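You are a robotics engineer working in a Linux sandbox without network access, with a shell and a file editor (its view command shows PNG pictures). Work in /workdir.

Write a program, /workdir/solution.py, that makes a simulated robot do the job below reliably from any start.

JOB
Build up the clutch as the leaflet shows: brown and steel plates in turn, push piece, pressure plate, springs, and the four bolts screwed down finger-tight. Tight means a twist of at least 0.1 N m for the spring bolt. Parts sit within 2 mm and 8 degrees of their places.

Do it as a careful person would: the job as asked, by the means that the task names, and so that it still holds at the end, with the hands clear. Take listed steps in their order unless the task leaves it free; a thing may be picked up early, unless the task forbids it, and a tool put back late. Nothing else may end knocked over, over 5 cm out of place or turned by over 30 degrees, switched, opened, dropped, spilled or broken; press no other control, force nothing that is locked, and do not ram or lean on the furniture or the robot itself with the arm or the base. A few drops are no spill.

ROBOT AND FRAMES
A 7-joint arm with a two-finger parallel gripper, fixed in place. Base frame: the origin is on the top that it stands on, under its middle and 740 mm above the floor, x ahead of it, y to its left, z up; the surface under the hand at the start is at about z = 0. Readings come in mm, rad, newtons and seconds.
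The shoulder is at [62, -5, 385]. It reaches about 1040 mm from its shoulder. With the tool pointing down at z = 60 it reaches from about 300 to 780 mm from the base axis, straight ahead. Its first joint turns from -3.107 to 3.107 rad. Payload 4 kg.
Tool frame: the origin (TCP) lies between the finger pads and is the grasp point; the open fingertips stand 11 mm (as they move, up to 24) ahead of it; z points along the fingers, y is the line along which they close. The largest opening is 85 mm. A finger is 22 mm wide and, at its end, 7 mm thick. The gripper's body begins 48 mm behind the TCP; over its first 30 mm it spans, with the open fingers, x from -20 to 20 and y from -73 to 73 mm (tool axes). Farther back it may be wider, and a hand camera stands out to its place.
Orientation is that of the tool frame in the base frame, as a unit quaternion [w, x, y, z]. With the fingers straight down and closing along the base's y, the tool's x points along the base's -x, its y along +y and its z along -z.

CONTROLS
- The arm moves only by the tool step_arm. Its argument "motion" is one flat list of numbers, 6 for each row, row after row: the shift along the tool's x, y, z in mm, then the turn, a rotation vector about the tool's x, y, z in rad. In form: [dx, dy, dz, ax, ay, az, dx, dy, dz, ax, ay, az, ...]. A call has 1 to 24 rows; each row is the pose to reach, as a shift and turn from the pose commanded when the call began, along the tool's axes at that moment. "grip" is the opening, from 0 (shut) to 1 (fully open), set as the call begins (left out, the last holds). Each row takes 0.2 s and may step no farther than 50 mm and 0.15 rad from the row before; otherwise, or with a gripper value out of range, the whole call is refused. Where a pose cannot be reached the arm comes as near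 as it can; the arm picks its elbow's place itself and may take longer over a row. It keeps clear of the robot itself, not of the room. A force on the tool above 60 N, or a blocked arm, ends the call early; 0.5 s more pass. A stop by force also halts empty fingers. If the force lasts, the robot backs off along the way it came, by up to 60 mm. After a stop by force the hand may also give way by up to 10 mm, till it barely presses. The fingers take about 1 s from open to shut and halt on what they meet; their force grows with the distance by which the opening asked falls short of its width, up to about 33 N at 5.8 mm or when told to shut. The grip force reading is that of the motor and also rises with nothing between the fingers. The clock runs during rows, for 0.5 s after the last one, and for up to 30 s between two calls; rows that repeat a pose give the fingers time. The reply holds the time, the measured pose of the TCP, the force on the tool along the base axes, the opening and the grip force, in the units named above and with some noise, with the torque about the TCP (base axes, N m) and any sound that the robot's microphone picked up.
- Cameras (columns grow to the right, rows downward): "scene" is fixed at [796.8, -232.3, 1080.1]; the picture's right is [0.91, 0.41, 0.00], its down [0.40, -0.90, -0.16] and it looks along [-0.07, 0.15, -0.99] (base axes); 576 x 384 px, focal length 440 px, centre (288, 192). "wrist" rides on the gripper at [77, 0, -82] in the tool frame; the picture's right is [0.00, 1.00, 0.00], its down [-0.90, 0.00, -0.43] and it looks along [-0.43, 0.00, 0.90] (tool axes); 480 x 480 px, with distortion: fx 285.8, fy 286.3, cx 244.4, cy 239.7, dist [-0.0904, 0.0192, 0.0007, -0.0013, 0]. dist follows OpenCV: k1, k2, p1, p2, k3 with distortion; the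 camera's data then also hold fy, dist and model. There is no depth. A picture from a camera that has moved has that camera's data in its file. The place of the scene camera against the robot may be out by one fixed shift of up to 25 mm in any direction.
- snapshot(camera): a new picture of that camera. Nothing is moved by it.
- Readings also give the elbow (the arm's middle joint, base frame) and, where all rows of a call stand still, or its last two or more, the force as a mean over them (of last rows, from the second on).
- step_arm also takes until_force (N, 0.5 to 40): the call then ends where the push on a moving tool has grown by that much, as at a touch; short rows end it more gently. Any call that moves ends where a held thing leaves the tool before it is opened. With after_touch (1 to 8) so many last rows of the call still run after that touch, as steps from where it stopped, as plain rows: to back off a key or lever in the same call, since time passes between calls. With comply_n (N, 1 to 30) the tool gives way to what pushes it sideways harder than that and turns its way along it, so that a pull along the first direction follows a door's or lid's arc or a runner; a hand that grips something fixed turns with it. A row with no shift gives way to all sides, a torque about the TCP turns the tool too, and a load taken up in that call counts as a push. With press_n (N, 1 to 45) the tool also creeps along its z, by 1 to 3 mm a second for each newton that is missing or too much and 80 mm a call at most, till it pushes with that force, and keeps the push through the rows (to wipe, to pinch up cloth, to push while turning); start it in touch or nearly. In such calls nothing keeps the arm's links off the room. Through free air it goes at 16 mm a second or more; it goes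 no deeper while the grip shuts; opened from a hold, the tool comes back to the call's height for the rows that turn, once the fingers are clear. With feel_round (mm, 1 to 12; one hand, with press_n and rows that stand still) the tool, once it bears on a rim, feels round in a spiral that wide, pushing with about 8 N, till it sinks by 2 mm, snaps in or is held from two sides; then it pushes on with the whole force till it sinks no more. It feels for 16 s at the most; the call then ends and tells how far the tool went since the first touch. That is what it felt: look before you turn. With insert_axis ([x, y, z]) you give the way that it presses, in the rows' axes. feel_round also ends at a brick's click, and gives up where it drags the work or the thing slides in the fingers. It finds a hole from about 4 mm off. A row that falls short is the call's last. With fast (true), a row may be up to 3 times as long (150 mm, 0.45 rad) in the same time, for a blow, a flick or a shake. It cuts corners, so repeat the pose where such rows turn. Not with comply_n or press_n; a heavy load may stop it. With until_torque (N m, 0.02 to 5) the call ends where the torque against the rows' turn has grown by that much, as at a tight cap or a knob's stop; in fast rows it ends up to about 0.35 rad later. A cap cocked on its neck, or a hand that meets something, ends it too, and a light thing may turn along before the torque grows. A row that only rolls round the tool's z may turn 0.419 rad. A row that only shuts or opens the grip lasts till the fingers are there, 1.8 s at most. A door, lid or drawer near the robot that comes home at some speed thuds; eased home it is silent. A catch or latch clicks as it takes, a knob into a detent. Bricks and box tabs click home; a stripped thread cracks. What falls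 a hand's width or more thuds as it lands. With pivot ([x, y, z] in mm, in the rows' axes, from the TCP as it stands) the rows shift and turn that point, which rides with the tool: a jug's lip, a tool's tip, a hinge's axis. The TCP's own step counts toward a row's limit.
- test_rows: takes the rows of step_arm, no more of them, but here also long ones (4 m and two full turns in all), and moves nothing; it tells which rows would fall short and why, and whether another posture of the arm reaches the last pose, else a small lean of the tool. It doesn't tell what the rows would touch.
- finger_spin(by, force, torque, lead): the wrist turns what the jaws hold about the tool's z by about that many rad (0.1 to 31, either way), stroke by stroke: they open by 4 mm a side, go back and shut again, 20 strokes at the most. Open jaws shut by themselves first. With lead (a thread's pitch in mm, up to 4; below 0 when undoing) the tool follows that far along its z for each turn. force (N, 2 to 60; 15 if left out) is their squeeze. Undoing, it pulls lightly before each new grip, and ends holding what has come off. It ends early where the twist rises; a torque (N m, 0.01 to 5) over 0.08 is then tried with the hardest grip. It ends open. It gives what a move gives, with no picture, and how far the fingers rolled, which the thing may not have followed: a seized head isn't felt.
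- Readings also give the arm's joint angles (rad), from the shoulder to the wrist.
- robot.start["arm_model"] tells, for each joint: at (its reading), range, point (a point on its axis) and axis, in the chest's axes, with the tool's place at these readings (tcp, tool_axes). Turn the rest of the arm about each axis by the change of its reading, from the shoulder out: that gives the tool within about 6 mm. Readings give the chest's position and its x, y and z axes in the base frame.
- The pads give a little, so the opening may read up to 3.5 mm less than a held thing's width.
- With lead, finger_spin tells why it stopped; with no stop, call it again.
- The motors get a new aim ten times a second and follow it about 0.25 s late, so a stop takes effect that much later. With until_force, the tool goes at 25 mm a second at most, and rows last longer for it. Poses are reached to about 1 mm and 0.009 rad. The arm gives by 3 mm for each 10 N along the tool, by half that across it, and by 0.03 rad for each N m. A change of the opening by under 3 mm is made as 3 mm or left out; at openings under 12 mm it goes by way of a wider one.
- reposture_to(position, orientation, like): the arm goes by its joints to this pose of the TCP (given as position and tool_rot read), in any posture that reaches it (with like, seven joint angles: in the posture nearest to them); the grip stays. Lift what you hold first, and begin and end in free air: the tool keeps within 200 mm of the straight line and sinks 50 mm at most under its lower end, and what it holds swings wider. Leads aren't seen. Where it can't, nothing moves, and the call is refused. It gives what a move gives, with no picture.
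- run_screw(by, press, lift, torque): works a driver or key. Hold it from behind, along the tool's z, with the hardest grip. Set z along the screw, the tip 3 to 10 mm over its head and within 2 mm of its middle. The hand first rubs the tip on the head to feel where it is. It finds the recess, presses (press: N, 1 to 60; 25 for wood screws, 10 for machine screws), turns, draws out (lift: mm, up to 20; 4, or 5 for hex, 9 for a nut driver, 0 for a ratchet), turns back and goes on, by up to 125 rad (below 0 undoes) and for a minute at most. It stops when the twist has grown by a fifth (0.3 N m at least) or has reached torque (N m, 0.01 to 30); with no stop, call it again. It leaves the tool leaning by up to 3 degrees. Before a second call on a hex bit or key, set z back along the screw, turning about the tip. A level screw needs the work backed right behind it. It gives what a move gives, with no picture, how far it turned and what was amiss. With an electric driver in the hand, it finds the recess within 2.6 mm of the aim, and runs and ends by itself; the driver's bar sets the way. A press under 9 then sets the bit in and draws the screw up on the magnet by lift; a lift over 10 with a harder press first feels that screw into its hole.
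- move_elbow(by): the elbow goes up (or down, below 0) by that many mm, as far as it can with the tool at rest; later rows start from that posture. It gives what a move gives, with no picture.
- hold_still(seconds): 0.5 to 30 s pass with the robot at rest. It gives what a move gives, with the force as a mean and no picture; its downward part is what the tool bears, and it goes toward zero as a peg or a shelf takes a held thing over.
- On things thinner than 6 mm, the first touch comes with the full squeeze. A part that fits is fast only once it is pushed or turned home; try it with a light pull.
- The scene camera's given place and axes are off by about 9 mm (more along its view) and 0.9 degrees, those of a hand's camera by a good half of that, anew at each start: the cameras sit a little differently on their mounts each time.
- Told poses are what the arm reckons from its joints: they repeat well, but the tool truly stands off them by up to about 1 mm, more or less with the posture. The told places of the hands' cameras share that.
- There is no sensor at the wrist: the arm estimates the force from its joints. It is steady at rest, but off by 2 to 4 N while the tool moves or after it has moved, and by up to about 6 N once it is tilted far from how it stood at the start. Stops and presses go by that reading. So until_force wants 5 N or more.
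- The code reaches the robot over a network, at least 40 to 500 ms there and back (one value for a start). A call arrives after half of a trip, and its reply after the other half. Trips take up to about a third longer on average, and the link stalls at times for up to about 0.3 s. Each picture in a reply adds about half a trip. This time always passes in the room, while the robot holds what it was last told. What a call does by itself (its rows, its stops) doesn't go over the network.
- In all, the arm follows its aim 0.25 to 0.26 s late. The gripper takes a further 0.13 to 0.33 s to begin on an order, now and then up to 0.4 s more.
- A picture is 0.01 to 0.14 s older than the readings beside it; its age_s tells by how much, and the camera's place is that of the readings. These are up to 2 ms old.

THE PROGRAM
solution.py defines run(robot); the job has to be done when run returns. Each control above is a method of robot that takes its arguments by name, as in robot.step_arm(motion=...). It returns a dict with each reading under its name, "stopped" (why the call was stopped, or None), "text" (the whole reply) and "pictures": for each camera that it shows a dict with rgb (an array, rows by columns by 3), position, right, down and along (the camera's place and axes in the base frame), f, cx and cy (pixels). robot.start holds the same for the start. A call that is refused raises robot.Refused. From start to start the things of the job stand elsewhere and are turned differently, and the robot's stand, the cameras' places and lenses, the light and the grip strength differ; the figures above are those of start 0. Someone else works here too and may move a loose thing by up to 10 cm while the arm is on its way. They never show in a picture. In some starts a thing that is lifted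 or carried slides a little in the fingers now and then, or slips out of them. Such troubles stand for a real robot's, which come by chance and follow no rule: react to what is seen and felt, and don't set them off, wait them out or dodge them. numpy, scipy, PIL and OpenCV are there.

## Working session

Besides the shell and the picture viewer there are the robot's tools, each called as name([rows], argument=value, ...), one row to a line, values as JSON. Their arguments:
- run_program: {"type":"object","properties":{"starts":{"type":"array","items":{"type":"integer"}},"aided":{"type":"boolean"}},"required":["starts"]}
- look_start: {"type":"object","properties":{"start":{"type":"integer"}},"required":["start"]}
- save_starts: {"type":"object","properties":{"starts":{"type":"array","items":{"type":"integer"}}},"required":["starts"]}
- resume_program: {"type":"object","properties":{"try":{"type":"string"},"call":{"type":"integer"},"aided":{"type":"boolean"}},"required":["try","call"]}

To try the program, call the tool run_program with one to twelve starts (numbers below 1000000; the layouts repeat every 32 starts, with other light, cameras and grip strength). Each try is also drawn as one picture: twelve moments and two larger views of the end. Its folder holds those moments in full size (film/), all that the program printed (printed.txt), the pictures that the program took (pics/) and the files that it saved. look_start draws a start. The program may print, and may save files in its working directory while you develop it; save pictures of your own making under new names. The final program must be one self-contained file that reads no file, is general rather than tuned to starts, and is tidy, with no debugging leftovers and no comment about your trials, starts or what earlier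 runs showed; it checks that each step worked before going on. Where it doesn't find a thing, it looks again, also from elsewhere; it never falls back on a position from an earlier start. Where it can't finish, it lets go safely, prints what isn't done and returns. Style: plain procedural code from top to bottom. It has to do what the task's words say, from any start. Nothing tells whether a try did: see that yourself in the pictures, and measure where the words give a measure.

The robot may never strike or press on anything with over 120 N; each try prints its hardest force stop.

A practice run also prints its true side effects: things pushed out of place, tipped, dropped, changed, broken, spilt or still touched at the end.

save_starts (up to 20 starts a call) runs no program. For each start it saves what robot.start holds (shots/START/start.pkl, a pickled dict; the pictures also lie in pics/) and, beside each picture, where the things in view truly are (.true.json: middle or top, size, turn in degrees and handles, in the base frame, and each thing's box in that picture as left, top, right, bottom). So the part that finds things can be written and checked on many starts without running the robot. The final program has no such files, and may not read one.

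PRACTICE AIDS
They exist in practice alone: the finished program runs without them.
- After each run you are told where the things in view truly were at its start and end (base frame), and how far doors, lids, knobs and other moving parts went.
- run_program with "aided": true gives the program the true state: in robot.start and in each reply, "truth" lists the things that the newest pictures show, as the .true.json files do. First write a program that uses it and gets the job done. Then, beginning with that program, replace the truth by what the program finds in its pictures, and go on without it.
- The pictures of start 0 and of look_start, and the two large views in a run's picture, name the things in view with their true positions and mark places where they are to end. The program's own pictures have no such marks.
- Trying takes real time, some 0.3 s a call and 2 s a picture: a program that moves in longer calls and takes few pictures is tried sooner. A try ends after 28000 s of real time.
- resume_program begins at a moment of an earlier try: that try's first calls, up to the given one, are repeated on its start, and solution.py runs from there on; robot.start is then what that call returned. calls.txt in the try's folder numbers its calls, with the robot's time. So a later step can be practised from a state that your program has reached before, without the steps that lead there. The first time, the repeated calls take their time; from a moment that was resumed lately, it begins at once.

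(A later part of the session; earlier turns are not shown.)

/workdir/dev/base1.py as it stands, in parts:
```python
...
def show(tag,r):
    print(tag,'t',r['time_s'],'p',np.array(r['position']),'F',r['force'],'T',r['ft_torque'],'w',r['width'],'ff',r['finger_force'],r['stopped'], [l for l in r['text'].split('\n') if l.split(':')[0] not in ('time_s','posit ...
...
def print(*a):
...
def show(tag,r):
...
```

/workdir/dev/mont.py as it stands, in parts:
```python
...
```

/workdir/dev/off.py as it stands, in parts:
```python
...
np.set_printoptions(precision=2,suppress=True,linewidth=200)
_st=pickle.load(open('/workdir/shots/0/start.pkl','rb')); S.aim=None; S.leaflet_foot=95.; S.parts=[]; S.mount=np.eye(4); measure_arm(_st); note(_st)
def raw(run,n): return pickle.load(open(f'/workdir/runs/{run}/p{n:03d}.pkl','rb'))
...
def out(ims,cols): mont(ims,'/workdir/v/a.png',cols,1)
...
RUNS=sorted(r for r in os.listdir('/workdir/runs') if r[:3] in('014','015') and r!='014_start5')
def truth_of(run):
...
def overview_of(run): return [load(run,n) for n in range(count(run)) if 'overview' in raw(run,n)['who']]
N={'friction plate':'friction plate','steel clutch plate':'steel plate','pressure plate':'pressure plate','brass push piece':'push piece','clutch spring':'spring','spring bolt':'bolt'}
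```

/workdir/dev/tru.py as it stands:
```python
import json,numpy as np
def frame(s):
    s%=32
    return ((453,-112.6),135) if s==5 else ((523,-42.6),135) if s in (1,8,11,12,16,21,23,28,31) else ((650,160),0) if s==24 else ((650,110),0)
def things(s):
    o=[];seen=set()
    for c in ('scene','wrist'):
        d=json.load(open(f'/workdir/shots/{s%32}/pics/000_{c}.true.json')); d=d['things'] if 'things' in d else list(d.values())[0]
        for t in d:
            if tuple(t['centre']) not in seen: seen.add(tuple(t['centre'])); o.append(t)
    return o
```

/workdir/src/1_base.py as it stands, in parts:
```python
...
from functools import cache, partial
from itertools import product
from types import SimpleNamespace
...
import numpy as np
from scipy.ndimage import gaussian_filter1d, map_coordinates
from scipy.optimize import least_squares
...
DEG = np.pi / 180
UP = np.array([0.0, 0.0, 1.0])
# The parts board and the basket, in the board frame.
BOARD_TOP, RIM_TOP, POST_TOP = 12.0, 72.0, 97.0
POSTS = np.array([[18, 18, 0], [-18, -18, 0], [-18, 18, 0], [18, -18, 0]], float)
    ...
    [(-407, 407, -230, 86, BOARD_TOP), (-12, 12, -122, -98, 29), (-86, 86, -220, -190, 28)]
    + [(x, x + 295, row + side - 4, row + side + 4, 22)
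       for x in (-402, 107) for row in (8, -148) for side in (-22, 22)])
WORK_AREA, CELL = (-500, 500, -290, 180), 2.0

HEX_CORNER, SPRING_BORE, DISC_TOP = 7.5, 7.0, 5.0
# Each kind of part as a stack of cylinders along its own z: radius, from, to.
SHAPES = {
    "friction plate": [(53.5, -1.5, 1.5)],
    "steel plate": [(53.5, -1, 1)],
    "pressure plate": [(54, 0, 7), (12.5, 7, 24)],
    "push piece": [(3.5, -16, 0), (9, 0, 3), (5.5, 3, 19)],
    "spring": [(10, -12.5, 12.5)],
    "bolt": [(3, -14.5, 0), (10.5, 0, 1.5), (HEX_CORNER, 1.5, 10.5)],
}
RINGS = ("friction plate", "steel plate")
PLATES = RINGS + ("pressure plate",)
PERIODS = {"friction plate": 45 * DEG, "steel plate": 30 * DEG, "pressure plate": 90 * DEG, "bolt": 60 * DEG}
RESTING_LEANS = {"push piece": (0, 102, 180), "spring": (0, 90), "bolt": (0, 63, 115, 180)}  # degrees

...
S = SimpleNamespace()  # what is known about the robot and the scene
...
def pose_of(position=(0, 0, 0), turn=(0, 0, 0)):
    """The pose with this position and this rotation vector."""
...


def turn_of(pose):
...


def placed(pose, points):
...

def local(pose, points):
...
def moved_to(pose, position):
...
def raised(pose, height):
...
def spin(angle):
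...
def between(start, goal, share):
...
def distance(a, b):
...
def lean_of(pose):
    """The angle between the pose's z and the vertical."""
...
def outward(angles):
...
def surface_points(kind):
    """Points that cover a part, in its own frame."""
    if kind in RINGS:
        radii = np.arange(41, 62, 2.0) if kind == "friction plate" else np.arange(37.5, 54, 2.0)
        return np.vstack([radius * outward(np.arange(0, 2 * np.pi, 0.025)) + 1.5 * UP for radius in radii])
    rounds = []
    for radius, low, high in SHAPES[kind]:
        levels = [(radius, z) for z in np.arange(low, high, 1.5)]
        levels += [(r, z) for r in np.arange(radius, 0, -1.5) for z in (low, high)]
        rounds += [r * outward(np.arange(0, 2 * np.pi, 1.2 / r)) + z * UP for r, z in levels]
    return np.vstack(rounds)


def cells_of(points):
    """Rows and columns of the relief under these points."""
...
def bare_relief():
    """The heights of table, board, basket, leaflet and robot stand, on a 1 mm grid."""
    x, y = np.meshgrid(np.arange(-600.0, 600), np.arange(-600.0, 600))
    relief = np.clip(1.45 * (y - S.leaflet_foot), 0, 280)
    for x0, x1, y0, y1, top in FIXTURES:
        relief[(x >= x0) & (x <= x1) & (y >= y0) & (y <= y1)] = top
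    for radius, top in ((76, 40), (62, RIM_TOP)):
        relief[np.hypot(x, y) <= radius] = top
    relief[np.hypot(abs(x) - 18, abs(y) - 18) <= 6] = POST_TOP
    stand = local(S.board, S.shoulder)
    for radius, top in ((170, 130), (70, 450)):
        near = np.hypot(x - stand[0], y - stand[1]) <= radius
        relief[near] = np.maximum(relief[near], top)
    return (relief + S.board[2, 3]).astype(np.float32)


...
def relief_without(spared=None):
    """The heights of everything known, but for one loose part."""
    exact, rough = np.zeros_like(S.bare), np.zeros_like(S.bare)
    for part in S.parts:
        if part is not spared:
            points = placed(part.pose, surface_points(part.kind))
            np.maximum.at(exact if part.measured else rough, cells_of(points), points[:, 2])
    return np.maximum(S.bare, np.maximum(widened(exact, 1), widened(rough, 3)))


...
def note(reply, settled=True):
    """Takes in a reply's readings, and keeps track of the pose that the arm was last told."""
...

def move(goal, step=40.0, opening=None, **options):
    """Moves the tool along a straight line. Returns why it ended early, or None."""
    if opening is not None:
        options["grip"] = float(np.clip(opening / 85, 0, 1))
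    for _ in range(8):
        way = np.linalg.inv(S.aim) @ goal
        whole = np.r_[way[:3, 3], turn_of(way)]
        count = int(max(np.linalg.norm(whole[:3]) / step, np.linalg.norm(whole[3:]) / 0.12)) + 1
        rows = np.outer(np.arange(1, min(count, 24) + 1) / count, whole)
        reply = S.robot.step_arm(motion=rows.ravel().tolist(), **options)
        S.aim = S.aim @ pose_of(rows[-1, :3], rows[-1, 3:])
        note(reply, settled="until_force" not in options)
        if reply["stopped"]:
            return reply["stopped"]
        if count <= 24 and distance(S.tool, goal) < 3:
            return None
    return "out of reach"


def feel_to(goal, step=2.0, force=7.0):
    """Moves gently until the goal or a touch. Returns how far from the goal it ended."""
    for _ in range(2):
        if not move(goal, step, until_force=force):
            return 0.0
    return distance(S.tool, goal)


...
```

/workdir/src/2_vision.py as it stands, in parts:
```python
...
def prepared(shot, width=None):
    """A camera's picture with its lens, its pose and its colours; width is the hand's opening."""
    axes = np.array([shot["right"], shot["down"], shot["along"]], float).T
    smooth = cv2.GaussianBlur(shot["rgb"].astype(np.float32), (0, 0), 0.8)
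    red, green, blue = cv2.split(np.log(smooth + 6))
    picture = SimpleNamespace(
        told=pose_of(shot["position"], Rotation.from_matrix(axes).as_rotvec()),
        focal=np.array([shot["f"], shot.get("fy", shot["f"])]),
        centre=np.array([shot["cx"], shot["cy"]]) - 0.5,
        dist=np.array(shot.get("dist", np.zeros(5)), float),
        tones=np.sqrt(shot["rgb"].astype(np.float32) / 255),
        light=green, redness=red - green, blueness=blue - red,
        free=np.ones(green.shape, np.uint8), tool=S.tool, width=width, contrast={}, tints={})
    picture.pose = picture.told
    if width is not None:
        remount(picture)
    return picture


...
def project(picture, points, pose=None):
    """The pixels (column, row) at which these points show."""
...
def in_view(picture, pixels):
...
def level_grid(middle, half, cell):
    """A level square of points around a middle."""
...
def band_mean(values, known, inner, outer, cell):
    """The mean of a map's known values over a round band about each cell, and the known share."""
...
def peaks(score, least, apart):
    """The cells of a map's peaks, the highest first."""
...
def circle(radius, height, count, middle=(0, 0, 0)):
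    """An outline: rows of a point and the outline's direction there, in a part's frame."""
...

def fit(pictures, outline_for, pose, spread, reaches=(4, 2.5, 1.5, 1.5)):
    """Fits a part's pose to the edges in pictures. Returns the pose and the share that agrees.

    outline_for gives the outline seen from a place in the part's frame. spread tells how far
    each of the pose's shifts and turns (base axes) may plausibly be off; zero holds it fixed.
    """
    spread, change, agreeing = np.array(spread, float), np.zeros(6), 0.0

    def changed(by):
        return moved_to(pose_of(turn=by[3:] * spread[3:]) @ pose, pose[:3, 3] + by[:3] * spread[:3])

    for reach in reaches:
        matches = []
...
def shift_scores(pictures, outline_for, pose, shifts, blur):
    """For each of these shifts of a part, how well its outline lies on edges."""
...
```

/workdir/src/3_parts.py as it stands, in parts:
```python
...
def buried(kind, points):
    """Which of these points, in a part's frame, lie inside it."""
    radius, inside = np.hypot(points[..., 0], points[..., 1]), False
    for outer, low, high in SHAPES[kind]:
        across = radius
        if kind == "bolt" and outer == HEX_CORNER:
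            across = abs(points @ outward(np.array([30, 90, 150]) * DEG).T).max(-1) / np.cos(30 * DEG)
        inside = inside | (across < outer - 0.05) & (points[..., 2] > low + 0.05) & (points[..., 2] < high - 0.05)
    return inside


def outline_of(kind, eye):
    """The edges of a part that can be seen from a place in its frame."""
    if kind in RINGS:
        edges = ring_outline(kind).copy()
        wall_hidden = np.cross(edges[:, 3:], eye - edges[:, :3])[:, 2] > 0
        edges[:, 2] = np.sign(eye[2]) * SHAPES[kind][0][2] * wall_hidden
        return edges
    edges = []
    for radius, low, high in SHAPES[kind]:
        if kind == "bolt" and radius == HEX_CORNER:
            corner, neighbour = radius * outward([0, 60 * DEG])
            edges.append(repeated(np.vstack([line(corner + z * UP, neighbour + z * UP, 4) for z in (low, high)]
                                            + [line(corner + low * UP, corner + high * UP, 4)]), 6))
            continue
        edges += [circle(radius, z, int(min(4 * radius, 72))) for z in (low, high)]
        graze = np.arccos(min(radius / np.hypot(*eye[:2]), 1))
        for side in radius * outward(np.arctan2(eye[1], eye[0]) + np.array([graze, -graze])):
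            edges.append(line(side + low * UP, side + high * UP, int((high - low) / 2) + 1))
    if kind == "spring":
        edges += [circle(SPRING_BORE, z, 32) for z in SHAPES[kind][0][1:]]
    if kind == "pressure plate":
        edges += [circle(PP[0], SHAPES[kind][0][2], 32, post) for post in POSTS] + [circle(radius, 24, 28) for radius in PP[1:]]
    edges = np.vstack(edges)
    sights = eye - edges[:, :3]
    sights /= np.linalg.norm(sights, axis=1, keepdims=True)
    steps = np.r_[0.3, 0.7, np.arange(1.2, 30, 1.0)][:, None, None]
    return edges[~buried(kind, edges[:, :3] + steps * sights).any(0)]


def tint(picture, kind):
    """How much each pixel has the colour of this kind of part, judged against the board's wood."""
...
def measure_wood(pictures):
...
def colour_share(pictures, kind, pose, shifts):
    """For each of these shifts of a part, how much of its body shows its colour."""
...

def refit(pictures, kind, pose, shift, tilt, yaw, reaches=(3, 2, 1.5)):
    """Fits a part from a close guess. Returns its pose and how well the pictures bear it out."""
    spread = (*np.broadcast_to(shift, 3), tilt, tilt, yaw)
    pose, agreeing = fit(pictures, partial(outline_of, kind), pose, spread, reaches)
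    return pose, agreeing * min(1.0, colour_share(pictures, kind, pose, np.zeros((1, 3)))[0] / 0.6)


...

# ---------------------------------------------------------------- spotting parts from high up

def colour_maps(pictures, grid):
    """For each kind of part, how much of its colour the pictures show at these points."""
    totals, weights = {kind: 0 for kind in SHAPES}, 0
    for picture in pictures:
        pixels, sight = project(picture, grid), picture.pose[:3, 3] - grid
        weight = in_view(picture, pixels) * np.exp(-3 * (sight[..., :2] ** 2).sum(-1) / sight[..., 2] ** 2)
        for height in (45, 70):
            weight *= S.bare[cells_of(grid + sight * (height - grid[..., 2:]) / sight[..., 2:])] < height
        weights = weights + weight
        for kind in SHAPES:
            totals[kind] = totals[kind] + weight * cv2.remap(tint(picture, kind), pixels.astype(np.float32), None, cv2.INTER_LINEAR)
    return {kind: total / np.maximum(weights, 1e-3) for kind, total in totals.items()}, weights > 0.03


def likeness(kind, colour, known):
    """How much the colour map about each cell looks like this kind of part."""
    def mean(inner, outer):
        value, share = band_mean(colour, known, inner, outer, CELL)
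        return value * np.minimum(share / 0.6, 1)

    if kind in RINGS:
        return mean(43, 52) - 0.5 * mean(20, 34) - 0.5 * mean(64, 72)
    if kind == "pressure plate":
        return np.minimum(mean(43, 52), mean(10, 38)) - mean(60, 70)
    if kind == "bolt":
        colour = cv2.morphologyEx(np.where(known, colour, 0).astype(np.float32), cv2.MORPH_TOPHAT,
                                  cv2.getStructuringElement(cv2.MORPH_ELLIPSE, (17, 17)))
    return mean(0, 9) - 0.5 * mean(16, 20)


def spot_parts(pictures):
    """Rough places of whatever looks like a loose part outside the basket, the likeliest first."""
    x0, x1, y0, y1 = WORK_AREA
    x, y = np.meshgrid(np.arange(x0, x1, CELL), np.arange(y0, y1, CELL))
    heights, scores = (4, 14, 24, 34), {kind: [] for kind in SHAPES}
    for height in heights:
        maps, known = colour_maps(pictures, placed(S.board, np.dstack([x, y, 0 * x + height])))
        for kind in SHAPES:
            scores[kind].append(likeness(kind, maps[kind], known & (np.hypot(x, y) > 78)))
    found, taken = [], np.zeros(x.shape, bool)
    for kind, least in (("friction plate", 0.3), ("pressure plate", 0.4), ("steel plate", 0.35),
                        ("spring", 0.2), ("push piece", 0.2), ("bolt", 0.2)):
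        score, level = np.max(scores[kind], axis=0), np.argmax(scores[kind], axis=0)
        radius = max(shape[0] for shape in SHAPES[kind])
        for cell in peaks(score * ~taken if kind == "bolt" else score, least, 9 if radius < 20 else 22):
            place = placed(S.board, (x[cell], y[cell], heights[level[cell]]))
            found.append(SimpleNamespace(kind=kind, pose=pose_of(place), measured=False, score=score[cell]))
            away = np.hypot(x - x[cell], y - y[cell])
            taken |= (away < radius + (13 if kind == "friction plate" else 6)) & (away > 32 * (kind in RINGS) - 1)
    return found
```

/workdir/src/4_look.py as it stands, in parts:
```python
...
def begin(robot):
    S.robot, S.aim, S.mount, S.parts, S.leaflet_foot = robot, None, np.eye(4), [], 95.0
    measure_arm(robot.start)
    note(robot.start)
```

```bash
cd /workdir; cp -r src bak/src_a; python3 - <<'E'
def edit(f,*pairs):
    s=open(f).read()
    for a,b in pairs:
        assert a in s,(f,a); s=s.replace(a,b)
    open(f,'w').write(s)
s=open('src/1_base.py').read()
i=s.index('HEX_CORNER, SPRING_BORE'); j=s.index('RINGS = (')
s=s[:i]+'''# Each kind of part as a stack of cylinders along its own z: radius, from, to.
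SHAPES = {
    "friction plate": [(53.5, -1.5, 1.5)],
    "steel plate": [(53.5, -1, 1)],
    "pressure plate": [(54, 0, 7.5), (12.6, 7.5, 24.5)],
    "push piece": [(3.5, -16, 0), (9, 0, 1.5), (5.9, 1.5, 18.3)],
    "spring": [(10, -12.5, 12.5)],
    "bolt": [(3, -14.5, 0), (10.3, 0, 1.7), (7.4, 1.7, 10.4)],
}
HEX_CORNER = SHAPES["bolt"][2][0]
# Rounded edges show a little inside these shapes.
LOOKS = {**SHAPES, "spring": [(9.4, -10.7, 10.7)], "pressure plate": [(54, 7.3, 7.5), (12.6, 7.5, 24.5)]}
'''+s[j:]
i=s.index('def move(goal'); j=s.index('def feel_to(')
s=s[:i]+'''def steps_between(start, goal, step):
    way = np.linalg.inv(start) @ goal
    count = int(max(np.linalg.norm(way[:3, 3]) / step, np.linalg.norm(turn_of(way)) / 0.12)) + 1
    return [between(start, goal, (k + 1) / count) for k in range(count)]


def move(goal, step=40.0, via=(), **options):
    """Moves the tool along straight lines. Returns why it ended early, or None."""
    poses = [pose for leg in pairwise([S.aim, *via, goal]) for pose in steps_between(*leg, step)]
    for _ in range(4 + len(poses) // 24):
        rows = [np.linalg.inv(S.aim) @ pose for pose in poses[:24]]
        reply = S.robot.step_arm(motion=[float(x) for row in rows for x in (*row[:3, 3], *turn_of(row))], **options)
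        S.aim, poses = poses[len(rows) - 1], poses[len(rows):]
        note(reply, settled="until_force" not in options)
        if reply["stopped"] or (not poses and distance(S.tool, goal) < 3):
            return reply["stopped"]
        poses = steps_between(S.aim, (poses or [goal])[0], step) + poses[1:]
    return "out of reach"


'''+s[j:]
open('src/1_base.py','w').write(s)
edit('src/1_base.py',("from itertools import product","from itertools import pairwise, product"),
('''    for radius, top in ((76, 40), (62, RIM_TOP)):
''','''    for radius, top in ((76, 40), (62, RIM_TOP), (56, STACK_FOOT), (39.5, HUB_TOP), (33, HUB_FLOOR)):
'''),
("BOARD_TOP, RIM_TOP, POST_TOP = 12.0, 72.0, 97.0","BOARD_TOP, RAIL_TOP = 12.0, 22.0\nSTACK_FOOT, HUB_FLOOR, HUB_TOP, RIM_TOP, POST_TOP = 46.0, 65.5, 68.0, 72.0, 97.0"),
("row + side + 4, 22)","row + side + 4, RAIL_TOP)"),
("    for part in S.parts:\n        if part is not spared:","    for part in S.parts + S.fitted:\n        if part is not spared:"),
('''        return np.vstack([radius * outward(np.arange(0, 2 * np.pi, 0.025)) + 1.5 * UP for radius in radii])''',
'''        return np.vstack([radius * outward(np.arange(0, 2 * np.pi, 0.025)) + z * UP
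                          for radius in radii for z in SHAPES[kind][0][1:]])'''),
)
edit('src/2_vision.py',
("def fit(pictures, outline_for, pose, spread, reaches=(4, 2.5, 1.5, 1.5)):","def fit(pictures, outline_for, pose, spread, reaches, axes=np.eye(3)):"),
("each of the pose's shifts and turns (base axes) may plausibly be off","each of the pose's shifts and turns along the axes may plausibly be off"),
("        return moved_to(pose_of(turn=by[3:] * spread[3:]) @ pose, pose[:3, 3] + by[:3] * spread[:3])",
"        shift, turn = (by * spread).reshape(2, 3) @ axes.T\n        return moved_to(pose_of(turn=turn) @ pose, pose[:3, 3] + shift)"))
s=open('src/3_parts.py').read()
s=s.replace("for outer, low, high in SHAPES[kind]:","for outer, low, high in LOOKS[kind]:").replace("    edges = []\n    for radius, low, high in SHAPES[kind]:","    edges = []\n    for radius, low, high in LOOKS[kind]:")
s=s.replace("circle(SPRING_BORE, z, 32) for z in SHAPES[kind][0][1:]","circle(7.3, z, 32) for z in LOOKS[kind][0][1:]")
s=s.replace("[circle(PP[0], SHAPES[kind][0][2], 32, post) for post in POSTS] + [circle(radius, 24, 28) for radius in PP[1:]]","[circle(6.8, 7.5, 32, post) for post in POSTS] + [circle(radius, 24.5, 28) for radius in (7.1, 11.2)]")
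s=s.replace("edges += [circle(radius, z, int(min(4 * radius, 72))) for z in (low, high)]","edges += [circle(radius, z, int(min(4 * radius, 72))) for z in (low, high)[high - low < 1:]]")
i=s.index("def refit("); j=s.index("# ---------------------------------------------------------------- spotting")
s=s[:i]+'''def refit(pictures, kind, pose, spread, reaches=(3, 2, 1.5), axes=np.eye(3)):
    """Fits a part from a close guess. Returns its pose and how well the pictures bear it out."""
    pose, agreeing = fit(pictures, partial(outline_of, kind), pose, spread, reaches, axes)
    return pose, agreeing * min(1.0, colour_share(pictures, kind, pose, np.zeros((1, 3)))[0] / 0.6)


def best_yaw(pictures, kind, pose):
    """The part turned about its own axis so that its tabs, teeth, holes or flats lie on edges."""
    if kind not in PERIODS:
        return pose
    turns = [pose @ spin(angle) for angle in np.arange(-0.5, 0.5, 1 / 15) * PERIODS[kind]]
    return max(turns, key=lambda turn: shift_scores(pictures, partial(outline_of, kind), turn, np.zeros((1, 3)), 1.2))


def likeliest(pictures, kind, trials, count):
    """Of trial poses, each with its trial shifts, the few that match colour and edges best."""
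    ranked, blur = [], 3.0 if kind in PLATES else 1.8
    for pose, shifts in trials:
        colour = colour_share(pictures, kind, pose, shifts)
        likely = np.argsort(-colour)[:max(150, len(shifts) // 8)]
        scores = 0.5 * colour[likely] + shift_scores(pictures, partial(outline_of, kind), pose, shifts[likely], blur)
        ranked.append((scores.max(), moved_to(pose, pose[:3, 3] + shifts[likely[scores.argmax()]])))
    return [pose for _, pose in sorted(ranked, key=lambda trial: -trial[0])[:count]]


def resting(kind, lean, heading):
    """A part's pose on a floor at height zero, its z leaning towards the heading."""
    turn = spin(heading) @ pose_of(turn=(0, lean, 0)) @ spin(30 * DEG)
    return raised(turn, -placed(turn, surface_points(kind))[:, 2].min())


def resolve(pictures, kind, place, within, floors, leans):
    """Searches pictures for a part that leans by one of these angles on one of these floors."""
    shifts = level_grid(place * (1, 1, 0), within, 3.0 if kind in PLATES else 2.0).reshape(-1, 3)
    layers = [shifts + floor * UP for floor in floors]
    trials = []
    for lean in leans:
        if lean % 180 == 0:
            trials += [(resting(kind, lean * DEG, 0), layer) for layer in layers]
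        else:
            step = 15 if lean in RESTING_LEANS.get(kind, ()) else 30
            trials += [(resting(kind, lean * DEG, heading * DEG), np.vstack(layers)) for heading in range(0, 360, step)]
    results = []
    for pose in likeliest(pictures, kind, trials, 6):
        pose = refit(pictures, kind, pose, (4, 4, 4, 0.1, 0.1, 0), (7, 4, 2.5) if kind in PLATES else (4, 2.5))[0]
        results.append(refit(pictures, kind, best_yaw(pictures, kind, pose), (2, 2, 2, 0.1, 0.1, 0.1)))
    return max(results, key=lambda result: result[1] - 0.015 * lean_of(result[0]))


def levelled(pose):
    """The pose with its z set upright."""
    axis = np.cross(pose[:3, 2], UP)
    turn = axis / max(np.linalg.norm(axis), 1e-9) * lean_of(pose)
    return moved_to(pose_of(turn=turn) @ pose, pose[:3, 3])


def pose_in(pictures, kind, place, within, relief):
    """The pose of a part that lies near a place, and its quality."""
    size = 60 if kind in PLATES else 22
    under = np.rint(relief[cells_of(level_grid(place, size, 2))] / 2).ravel() * 2
    heights, counts = np.unique(under, return_counts=True)
    floors = heights[np.argsort(-counts)[:4]]
    pose, quality = resolve(pictures, kind, place, within, floors, RESTING_LEANS.get(kind, (0,)))
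    if quality < 0.55:
        floors = np.arange(floors.min(), floors.max() + 6, 7)
        leans = (10, 20, 32, 45, 60) if kind in PLATES else (20, 40, 78, 140)
        propped = resolve(pictures, kind, place, within, floors, leans)
        if propped[1] > quality + 0.05:
            pose, quality = propped
    if kind == "spring" and pose[2, 2] < 0:
        pose = pose @ pose_of(turn=(np.pi, 0, 0))
    if lean_of(pose) < 7 * DEG:
        upright = refit(pictures, kind, levelled(pose), (2, 2, 2, 0, 0, 0.1))
        if upright[1] > quality - 0.04:
            return upright
    return pose, quality


'''+s[j:]
i=s.index("def spot_parts(")
s=s[:i]+'''def work_grid():
    return np.meshgrid(np.arange(*WORK_AREA[:2], CELL), np.arange(*WORK_AREA[2:], CELL))


def measure_leaflet(pictures):
    """Finds how far bare table reaches behind the board; the leaflet rises from there."""
    x, y = work_grid()
    maps, known = colour_maps(pictures, placed(S.board, np.dstack([x, y, 0 * x])))
    covered = ((maps["bolt"] + maps["spring"] > 0.3) | ~known) & (y > 95)
    covered = cv2.morphologyEx(covered.astype(np.uint8), cv2.MORPH_CLOSE, np.ones((3, 3), np.uint8))
    covered = cv2.morphologyEx(covered, cv2.MORPH_OPEN, np.ones((1, 21), np.uint8))
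    foot = minimum_filter1d(np.where(covered, y, y.max()).min(0), 15) - 5
    S.leaflet_foot = np.interp(np.arange(-600, 600), x[0], foot)
    S.bare = bare_relief()


def hide(pictures, part):
    """Masks a part in pictures."""
    for picture in pictures:
        pixels = project(picture, placed(part.pose, surface_points(part.kind)))
        shade = np.zeros_like(picture.free)
        shade[tuple(np.rint(pixels[in_view(picture, pixels), ::-1]).astype(int).T)] = 1
        picture.free[cv2.dilate(shade, np.ones((7, 7), np.uint8)) > 0] = 0


def spots_of(pictures, kind):
    """Rough places of whatever looks like this kind of part outside the basket, the likeliest first."""
    x, y = work_grid()
    heights, scores = (4, 14, 24, 34), []
    for height in heights:
        grid = placed(S.board, np.dstack([x, y, 0 * x + height]))
        maps, known = colour_maps(pictures, grid)
        scores.append(likeness(kind, maps[kind], known & (np.hypot(x, y) > 78)) * (y < np.interp(
            x, np.arange(-600, 600), S.leaflet_foot)))
    level = np.argmax(scores, axis=0)
    cells = peaks(np.max(scores, axis=0), *((0.3, 22) if kind in PLATES else (0.2, 9)))
    return [placed(S.board, (x[cell], y[cell], heights[level[cell]])) for cell in cells]


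'''
s=s.replace('''def colour_maps(pictures, grid):
    """For each kind of part, how much of its colour the pictures show at these points."""
    totals, weights = {kind: 0 for kind in SHAPES}, 0''','''def colour_map(pictures, kind, grid):
    """How much of a part's colour the pictures show at these points, and which of them they show."""
    total, weights = 0, 0''').replace('''        for kind in SHAPES:
            totals[kind] = totals[kind] + weight * cv2.remap(tint(picture, kind), pixels.astype(np.float32), None, cv2.INTER_LINEAR)
    return {kind: total / np.maximum(weights, 1e-3) for kind, total in totals.items()}, weights > 0.03''','''        total = total + weight * cv2.remap(tint(picture, kind), pixels.astype(np.float32), None, cv2.INTER_LINEAR)
    return total / np.maximum(weights, 1e-3), weights > 0.03''')
s=s.replace('''    maps, known = colour_maps(pictures, placed(S.board, np.dstack([x, y, 0 * x])))
    covered = ((maps["bolt"] + maps["spring"] > 0.3) | ~known) & (y > 95)''','''    grid = placed(S.board, np.dstack([x, y, 0 * x]))
    (grey, known), (blue, _) = (colour_map(pictures, kind, grid) for kind in ("bolt", "spring"))
    covered = ((grey + blue > 0.3) | ~known) & (y > 95)''')
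s=s.replace('''        grid = placed(S.board, np.dstack([x, y, 0 * x + height]))
        maps, known = colour_maps(pictures, grid)
        scores.append(likeness(kind, maps[kind], known & (np.hypot(x, y) > 78)) * (y < np.interp(
            x, np.arange(-600, 600), S.leaflet_foot)))''','''        colour, known = colour_map(pictures, kind, placed(S.board, np.dstack([x, y, 0 * x + height])))
        scores.append(likeness(kind, colour, known & (np.hypot(x, y) > 78)) * (y < S.leaflet_foot[x.astype(int) + 600]))''')
s=s.replace('''        for height in (45, 70):
            weight *= S.bare[cells_of(grid + sight * (height - grid[..., 2:]) / sight[..., 2:])] < height
''','''        for height, radius in ((40, 76), (RIM_TOP, 62)):
            crossing = grid + sight * (height - grid[..., 2:]) / sight[..., 2:] - S.board[:3, 3]
            weight *= np.hypot(crossing[..., 0], crossing[..., 1]) > radius
''')
s+='''def nearest_views(pictures, place):
    """The three pictures that show a place from nearest above."""
    around = place + 20 * outward(np.arange(6))
    showing = [picture for picture in pictures if in_view(picture, project(picture, around)).mean() > 0.4]
    return sorted(showing, key=lambda picture: np.linalg.norm((picture.pose[:3, 3] - place)[:2]))[:3]


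def parts_in(pictures):
    """Lists the loose parts outside the basket that pictures from high up show."""
    S.parts = []
    for kind in SURVEY_ORDER:
        missing = COUNTS[kind] - sum(part.kind == kind for part in S.fitted)
        relief, found = relief_without(), []
        for place in spots_of(pictures, kind)[:missing + 2 * (missing > 0)]:
            views = nearest_views(pictures, place)
            pose, quality = pose_in(views, kind, place, 9, relief) if views else (pose_of(place), 0.0)
            if all(distance(pose, other.pose) > 8 for other in found):
                found.append(SimpleNamespace(kind=kind, pose=pose, quality=quality, measured=quality > 0.5))
        found.sort(key=lambda part: -part.quality)
        S.parts += found[:missing]
        S.spares[kind] = found[missing:]
        for part in found[:missing]:
            if part.measured and kind != "spring":
                hide(pictures, part)


'''
open('src/3_parts.py','w').write(s)
edit('src/1_base.py',("import gaussian_filter1d, map_coordinates","import gaussian_filter1d, map_coordinates, minimum_filter1d"),
("PERIODS = {",'COUNTS = {"pressure plate": 1, "friction plate": 4, "steel plate": 3, "spring": 4, "push piece": 1, "bolt": 4}\nPERIODS = {'))
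edit('src/3_parts.py',("for kind in SURVEY_ORDER:","for kind in COUNTS:"))
edit('src/4_look.py',("S.robot, S.aim, S.mount, S.parts, S.leaflet_foot = robot, None, np.eye(4), [], 95.0","S.robot, S.aim, S.mount, S.leaflet_foot = robot, None, np.eye(4), 95.0\n    S.parts, S.spares, S.fitted = [], {}, []"))
edit('dev/off.py',("S.aim=None;","S.aim=None; S.fitted=[]; S.spares={};"))
E
cat > /tmp/t.py <<'E'
exec(open('/workdir/dev/off.py').read())
MID={'bolt':-2,'push piece':1.5,'pressure plate':12}
for run in RUNS[int(sys.argv[1])::2]:
    P=overview_of(run); T=truth_of(run); measure_wood(P); t0=time.time(); measure_leaflet(P); parts_in(P); s=''
    for k in COUNTS:
        s+=' | '+k[:4]
        for f in S.parts+S.spares[k]:
            if f.kind==k:
                c=placed(f.pose,[0,0,MID.get(k,0)]); t=min((t for t in T if N[t['name']]==k),key=lambda t:np.linalg.norm(c-t['centre'])); d=np.linalg.norm(c-t['centre'])
                s+=(' ' if any(f is x for x in S.parts) else ' spare')+f'{f.quality:.2f}'+((f'/{d:.0f}' if d>2 else '')+(f'L{lean_of(f.pose)/DEG:.0f}v{t["tilt"]}' if abs(lean_of(f.pose)/DEG-t['tilt'])>4 else '') if d<15 else str(local(S.board,c).round().astype(int))+f'L{lean_of(f.pose)/DEG:.0f}')
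    print(run[9:],f'{time.time()-t0:.1f}s',S.leaflet_foot[300:1000:100].astype(int),s)
E
export OMP_NUM_THREADS=1; python3 /tmp/t.py 0 & python3 /tmp/t.py 1; wait
```

```text
16 15.9s [173 173 133 157 173 173 173]  | pres 0.76 | fric 0.82 0.74 0.73/2 0.70/2 | stee 0.93 0.91 0.90 | spri 0.74 0.73/2 0.70 0.69 | push 0.74 | bolt 0.80 0.76 0.72/3 0.69[  90 -239   12]L110 spare0.27[-485 -271   13]L20 spare0.25[490 162  17]L121
15 15.5s [173 173 173 121 137 155 171]  | pres 0.86 | fric 0.87 0.86 0.86 0.85 | stee 0.96 0.96 0.96 | spri 0.90 0.89 0.88 0.87 | push 0.74/2 | bolt 0.81 0.81 0.63[303 180  15]L59 0.61[  60 -205   27]L0 spare0.51[ -9 127  20]L144 spare0.41[190 160  16]L115
25 16.0s [173 173 173 169 153 137 173]  | pres 0.85 | fric 0.87 0.86 0.85 0.83 | stee 0.97 0.95 0.95 spare0.16[-143 -243   29]L0 | spri 0.85 0.83 0.82 0.80 spare0.50/8L46v0 | push 0.72 | bolt 0.82[  98 -244   13]L0 0.81 0.78 0.76 spare0.54[119 154  19]L39 spare0.52[ 73 161  19]L42
28 15.7s [173 171 125 135 147 157 173]  | pres 0.75 | fric 0.85 0.85 0.83 0.79 | stee 0.91 0.91 0.90 | spri 0.75 0.74 0.72 0.70 | push 0.70/3 | bolt 0.76 0.71 0.70 0.67[ -19 -250   13]L0 spare0.45[ 78 149  18]L56 spare0.41[475 169  22]L140
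5 17.7s [173 173 173 173 155 137 165]  | pres 0.68 | fric 0.87 0.85/2 0.83 0.75/2 | stee 0.93 0.89 0.89/3 spare0.11[ 168 -234   -1]L0 | spri 0.67 0.67 0.65 0.60 spare0.33/11L84v0 | push 0.60 | bolt 0.76 0.75 0.70 0.67[-111 -213   23]L110 spare0.52[ 49 176  21]L54 spare0.35[-457 -278   12]L115
8 14.6s [173 173 113 119 127 133 163]  | pres 0.83 | fric 0.88 0.87 0.83 0.79 | stee 0.96 0.96 0.95 spare0.16[-172 -244   14]L0 | spri 0.89 0.86 0.85 0.83 | push 0.71 | bolt 0.78 0.77[-129 -249   12]L0 0.75 0.75 spare0.72[482 173  13]L64 spare0.52[104 127  27]L64
2 16.9s [173 173 169 155 139 125 115]  | pres 0.81 | fric 0.87 0.84 0.84 0.81 | stee 0.89 0.85/3 0.79/2 | spri 0.80 0.79 0.78 0.76/2 | push 0.69 | bolt 0.76[-157 -249   13]L0 0.74 0.69/2 0.53[143 136  17]L67 spare0.46[121 146  18]L115
22 17.6s [173 173 135 143 153 163 173]  | pres 0.84 | fric 0.86 0.86 0.85 0.84 | stee 0.98 0.97 0.97 | spri 0.91 0.90 0.86 0.84 | push 0.71 | bolt 0.83 0.80 0.76[  66 -234   12]L0 0.55[ 74 160  22]L118 spare0.45[-99 140  19]L18 spare0.40[113 158  20]L117
27 16.5s [173 173 121 131 139 149 173]  | pres 0.76/2 | fric 0.85 0.81 0.81 0.81 | stee 0.92/2 0.88 0.86 | spri 0.75 0.68/2 0.67/3 0.63/2 | push 0.59/3 spare0.24/10 | bolt 0.84/2 0.77[-159 -236   13]L0 0.71/2 0.69 spare0.56[100 144  20]L64 spare0.44[-109  130   14]L113
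30 15.9s [173 173 149 161 171 173 173]  | pres 0.69 | fric 0.83 0.81 0.81 0.79 | stee 0.88 0.86 0.84 | spri 0.68 0.66/3 0.65/2 0.64 | push 0.69/2 | bolt 0.86 0.82[ 90 106  14]L0 0.77/2 0.69/2L0v5 spare0.49[ 67 172  18]L53 spare0.36[-105  154   17]L110
7 16.8s [173 173 165 135 153 169 173]  | pres 0.70 spare0.16[-123 -280   41]L0 | fric 0.87 0.86 0.83 0.82 | stee 0.95 0.95 0.91/2 | spri 0.89 0.85 0.84 0.83 | push 0.70 | bolt 0.86 0.82 0.75[-137 -237   12]L0 0.52[-22 133  18]L118 spare0.40[255 177  22]L110 spare0.38[218 178  20]L115
9 13.6s [173 173 173 173 171 155 173]  | pres 0.83 | fric 0.88 0.86 0.83 0.81 | stee 0.98 0.97 0.96 | spri 0.90 0.88 0.88 0.86 | push 0.64/2L0v5 | bolt 0.86L5v0 0.84 0.80 0.70 spare0.45[107 177  22]L121 spare0.43[ 54 177  17]L65
```

```bash
cd /workdir; cat > dev/ed.py <<'E'
def edit(f,*pairs):
    f='/workdir/'+f; s=open(f).read()
    for a,b in pairs:
        assert a in s,(f,a); s=s.replace(a,b)
    open(f,'w').write(s)
def swap(f,start,end,new):
    f='/workdir/'+f; s=open(f).read(); i=s.index(start); j=s.index(end,i+1) if end else len(s)
    open(f,'w').write(s[:i]+new+s[j:])
E
python3 - <<'E'
exec(open('dev/ed.py').read())
swap('src/3_parts.py','def colour_map(','def likeness(','''def work_grid():
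    return np.meshgrid(np.arange(*WORK_AREA[:2], CELL), np.arange(*WORK_AREA[2:], CELL))


def ground_view(picture, height):
    """The pixels that show the work area at this height, and how far to trust each of them."""
    if height not in picture.ground:
        x, y = work_grid()
        eye = local(S.board, picture.pose[:3, 3])
        pixels = project(picture, placed(S.board, np.dstack([x, y, 0 * x + height])))
        slope_x, slope_y = (eye[0] - x) / (eye[2] - height), (eye[1] - y) / (eye[2] - height)
        weight = np.exp(-3 * (slope_x ** 2 + slope_y ** 2))
        for top, radius in ((40, 76), (RIM_TOP, 62)):
            weight *= np.hypot(x + slope_x * (top - height), y + slope_y * (top - height)) > radius
        picture.ground[height] = pixels.astype(np.float32), weight.astype(np.float32)
    return picture.ground[height]


def colour_map(pictures, kind, height):
    """How much of a part's colour shows over the work area at this height, and what of it is seen."""
    total, weights = 0, 0
    for picture in pictures:
        pixels, weight = ground_view(picture, height)
        weight = weight * cv2.remap(picture.free, pixels, None, cv2.INTER_NEAREST)
        total = total + weight * cv2.remap(tint(picture, kind), pixels, None, cv2.INTER_LINEAR)
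        weights = weights + weight
    return total / np.maximum(weights, 1e-3), weights > 0.03


''')
swap('src/3_parts.py','def likeness(','def hide(','''def likeness(kind, colour, known):
    """How much the colour map about each cell looks like this kind of part."""
    def mean(values, inner, outer):
        value, share = band_mean(values, known, inner, outer, CELL)
        return value * np.minimum(share / 0.6, 1)

    if kind in RINGS:
        return mean(colour, 43, 52) - 0.5 * mean(colour, 20, 34) - 0.5 * mean(colour, 64, 72)
    if kind == "pressure plate":
        return np.minimum(mean(colour, 43, 52), mean(colour, 10, 38)) - mean(colour, 60, 70)
    specks = cv2.morphologyEx(colour, cv2.MORPH_TOPHAT, cv2.getStructuringElement(cv2.MORPH_ELLIPSE, (19, 19)))
    return mean(specks if kind == "bolt" else colour, 0, 9) - 0.5 * mean(colour, 16, 20)


def measure_leaflet(pictures):
    """Finds how far bare table reaches behind the board; the leaflet rises from there."""
    x, y = work_grid()
    (grey, known), (blue, _) = (colour_map(pictures, kind, 0) for kind in ("bolt", "spring"))
    covered = (((grey + blue > 0.3) | ~known) & (y > 95)).astype(np.uint8)
    covered = cv2.morphologyEx(covered, cv2.MORPH_CLOSE, np.ones((3, 3), np.uint8))
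    covered = cv2.morphologyEx(covered, cv2.MORPH_OPEN, np.ones((3, 17), np.uint8))
    foot = minimum_filter1d(np.where(covered, y, y.max()).min(0), 25) - 5
    S.leaflet_foot = np.interp(np.arange(-600, 600), x[0], foot)
    S.bare = bare_relief()


''')
swap('src/3_parts.py','    heights, scores = (4, 14','    level = np.argmax','''    heights, scores = (4, 14, 24, 34), []
    for height in heights:
        colour, known = colour_map(pictures, kind, height)
        score = likeness(kind, colour, known & (np.hypot(x, y) > 78))
        scores.append(score * (y < S.leaflet_foot[x.astype(int) + 600] - 12))
''')
edit('src/2_vision.py',("tints={})","tints={}, ground={})"))
E
export OMP_NUM_THREADS=1; python3 /tmp/t.py 0 | sed 's/| pres.*| bolt//' & python3 /tmp/t.py 1| sed 's/| pres.*| bolt//'; wait
```

```text
2 9.5s [173 173 167 153 137 123 113]   0.76[-157 -249   13]L0 0.74 0.69/2 0.65 spare0.00[ 178 -112   32]L0 spare0.00[ 178 -184   12]L0
22 11.3s [173 173 133 141 153 163 173]   0.83 0.80 0.76[  66 -234   12]L0 0.42[  69 -241    8]L59 spare0.00[ 178 -112   32]L0 spare0.00[ 192 -184   37]L0
27 12.6s [173 173 121 129 139 147 163]   0.84/2 0.77[-159 -236   13]L0 0.71/2 0.69 spare0.00[ 170 -111   21]L56
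30 12.1s [173 173 149 159 171 173 173]   0.86 0.82[ 90 106  14]L0 0.77/2 0.69/2L0v5 spare0.43[-132  147   15]L43 spare0.00[ 180 -114   32]L0
7 13.6s [173 173 135 135 151 167 173]   0.86 0.82 0.75[-137 -237   12]L0 0.69 spare0.01[ 180 -184   37]L0 spare0.00[ 176 -112   32]L0
9 11.2s [173 173 173 173 169 153 171]   0.86L5v0 0.84 0.80 0.70 spare0.01[ 177 -185   36]L0 spare0.00[ 176 -114   32]L0
16 12.8s [173 173 131 155 173 173 173]   0.80 0.76 0.72/3 0.69[  90 -239   12]L110 spare0.31[-490 -278   12]L111 spare0.27[491 165  26]L19
15 11.3s [173 173 173 119 135 153 169]   0.81 0.81 0.61[  60 -205   27]L0 0.53[-35 113  32]L23 spare0.00[ 179 -184   38]L0 spare0.00[ 180 -112   32]L0
25 14.0s [173 173 173 167 151 135 133]   0.82[  98 -244   13]L0 0.81 0.78 0.76 spare0.51/13 spare0.00[ 194 -114   33]L62
28 11.5s [173 159 123 135 145 155 173]   0.76 0.71 0.70 0.67[ -19 -250   13]L0 spare0.35[468 160  37]L65 spare0.20[-500 -271   14]L22
5 15.1s [173 173 173 173 151 133 153]   0.76 0.75 0.70 0.67[-111 -213   23]L110 spare0.37[-464 -277   12]L177 spare0.30[-451 -277    8]L64
8 12.9s [173 173 113 119 125 133 139]   0.78 0.77[-129 -249   12]L0 0.75 0.75 spare0.55[475 156  34]L41 spare0.24[-488 -270   13]L20
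```

```bash
cd /workdir; python3 - <<'E'
exec(open('dev/ed.py').read())
swap('src/3_parts.py','def measure_leaflet(','def hide(','''def measure_table(pictures):
    """Finds how far bare table reaches: to its front edge, and back to the leaflet's foot."""
    x, y = work_grid()
    (grey, known), (blue, _) = (colour_map(pictures, kind, 0) for kind in ("bolt", "spring"))
    covered = ((grey + blue > 0.3) | ~known).astype(np.uint8)
    covered = cv2.morphologyEx(covered, cv2.MORPH_CLOSE, np.ones((3, 3), np.uint8))
    covered = cv2.morphologyEx(covered, cv2.MORPH_OPEN, np.ones((3, 17), np.uint8)) > 0
    foot = minimum_filter1d(np.where(covered & (y > 95), y, y.max()).min(0), 25) - 5
    S.leaflet_foot = np.interp(np.arange(-600, 600), x[0], foot)
    S.table_edge = np.median(np.where(covered & (y < -240), y, y.min()).max(0)) + 3
    S.bare = bare_relief()


def hide_floor(pictures):
    for picture in pictures:
        x, y = np.meshgrid(np.arange(-700, 700, 0.7), S.table_edge - np.arange(0, 60, 0.7))
        hide([picture], placed(S.board, np.dstack([x, y, 0 * x])), 1)


''')
swap('src/3_parts.py','def hide(','def spots_of','''def hide(pictures, points, margin):
    """Masks what shows at these points, and so many pixels around them."""
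    for picture in pictures:
        pixels = project(picture, points)
        shade = np.zeros_like(picture.free)
        shade[tuple(np.rint(pixels[in_view(picture, pixels)][:, ::-1]).astype(int).T)] = 1
        picture.free[cv2.dilate(shade, np.ones((2 * margin + 1,) * 2, np.uint8)) > 0] = 0


''')
swap('src/3_parts.py','def hide_floor(','def hide(','')
edit('src/3_parts.py',("hide(pictures, part)","hide(pictures, placed(part.pose, surface_points(kind)), 4)"),
('''    specks = cv2.morphologyEx(colour, cv2.MORPH_TOPHAT, cv2.getStructuringElement(cv2.MORPH_ELLIPSE, (19, 19)))
    return mean(specks if kind == "bolt" else colour, 0, 9) - 0.5 * mean(colour, 16, 20)''','''    return mean(colour, 0, 9) - 0.7 * mean(colour, 16, 20)'''),
('''        picture.ground[height] = pixels''','''        weight *= (height == 0) | (y - slope_y * height > S.table_edge)
        picture.ground[height] = pixels'''),
("value * np.minimum(share / 0.6, 1)","value * np.minimum(share / 0.7, 1)"))
edit('src/4_look.py',("S.parts, S.spares, S.fitted = [], {}, []","S.parts, S.spares, S.fitted, S.table_edge = [], {}, [], WORK_AREA[2]"))
edit('dev/off.py',("S.aim=None;","S.aim=None; S.table_edge=-290;"))
E
sed -i 's/measure_leaflet/measure_table/; s/S.leaflet_foot\[300:1000:100\].astype(int)/S.table_edge/' /tmp/t.py; cp /tmp/t.py dev/t_survey.py
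export OMP_NUM_THREADS=1; python3 /tmp/t.py 0 | sed 's/| pres.*| bolt//' & python3 /tmp/t.py 1| sed 's/| pres.*| bolt//'; wait
```

```text
2 12.8s -267.0   0.76[-157 -249   13]L0 0.74 0.69/2 0.65 spare0.38[299 111  23]L115
22 11.5s -267.0   0.83 0.80 0.76[  66 -234   12]L0 0.71 spare0.44/12 spare0.00[ 178 -114   32]L0
27 13.3s -267.0   0.77[-159 -236   13]L0 0.71/2 0.71/2 0.69 spare0.07[ 388 -202   36]L52
30 14.1s -269.0   0.86 0.82[ 90 106  14]L0 0.77/2 0.69/2L0v5 spare0.43[-132  147   15]L43 spare0.39/14L7v0
7 14.5s -267.0   0.86 0.82 0.75[-137 -237   12]L0 0.69 spare0.52/9L6v0 spare0.21[  42 -174   23]L0
9 10.9s -267.0   0.86L5v0 0.84 0.80 0.70 spare0.30[248 143  20]L63 spare0.00[ 180 -114   32]L0
16 14.4s -267.0   0.79 0.76 0.70/3 0.69[  90 -239   12]L110 spare0.47[477 166  85]L139 spare0.24[490 159  20]L26
15 11.5s -267.0   0.81 0.81 0.68 0.61[  60 -205   27]L0 spare0.26[  91 -167   24]L0 spare0.00[ 178 -114   32]L0
25 12.9s -267.0   0.82[  98 -244   13]L0 0.81 0.78 0.76 spare0.47[268 126  19]L0 spare0.47/11L10v0
28 15.1s -269.0   0.76 0.71 0.70 0.67[ -19 -250   13]L0 spare0.53[250 147 145]L39 spare0.46[222 160  28]L124
5 14.2s -269.0   0.76 0.75 0.70 0.67[-111 -213   23]L110 spare0.42[502  67 143]L120 spare0.27[502  51  11]L0
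8 13.3s -269.0   0.78 0.77[-129 -249   12]L0 0.75 0.75 spare0.53[214 136  16]L112 spare0.47[476 164  27]L41
```

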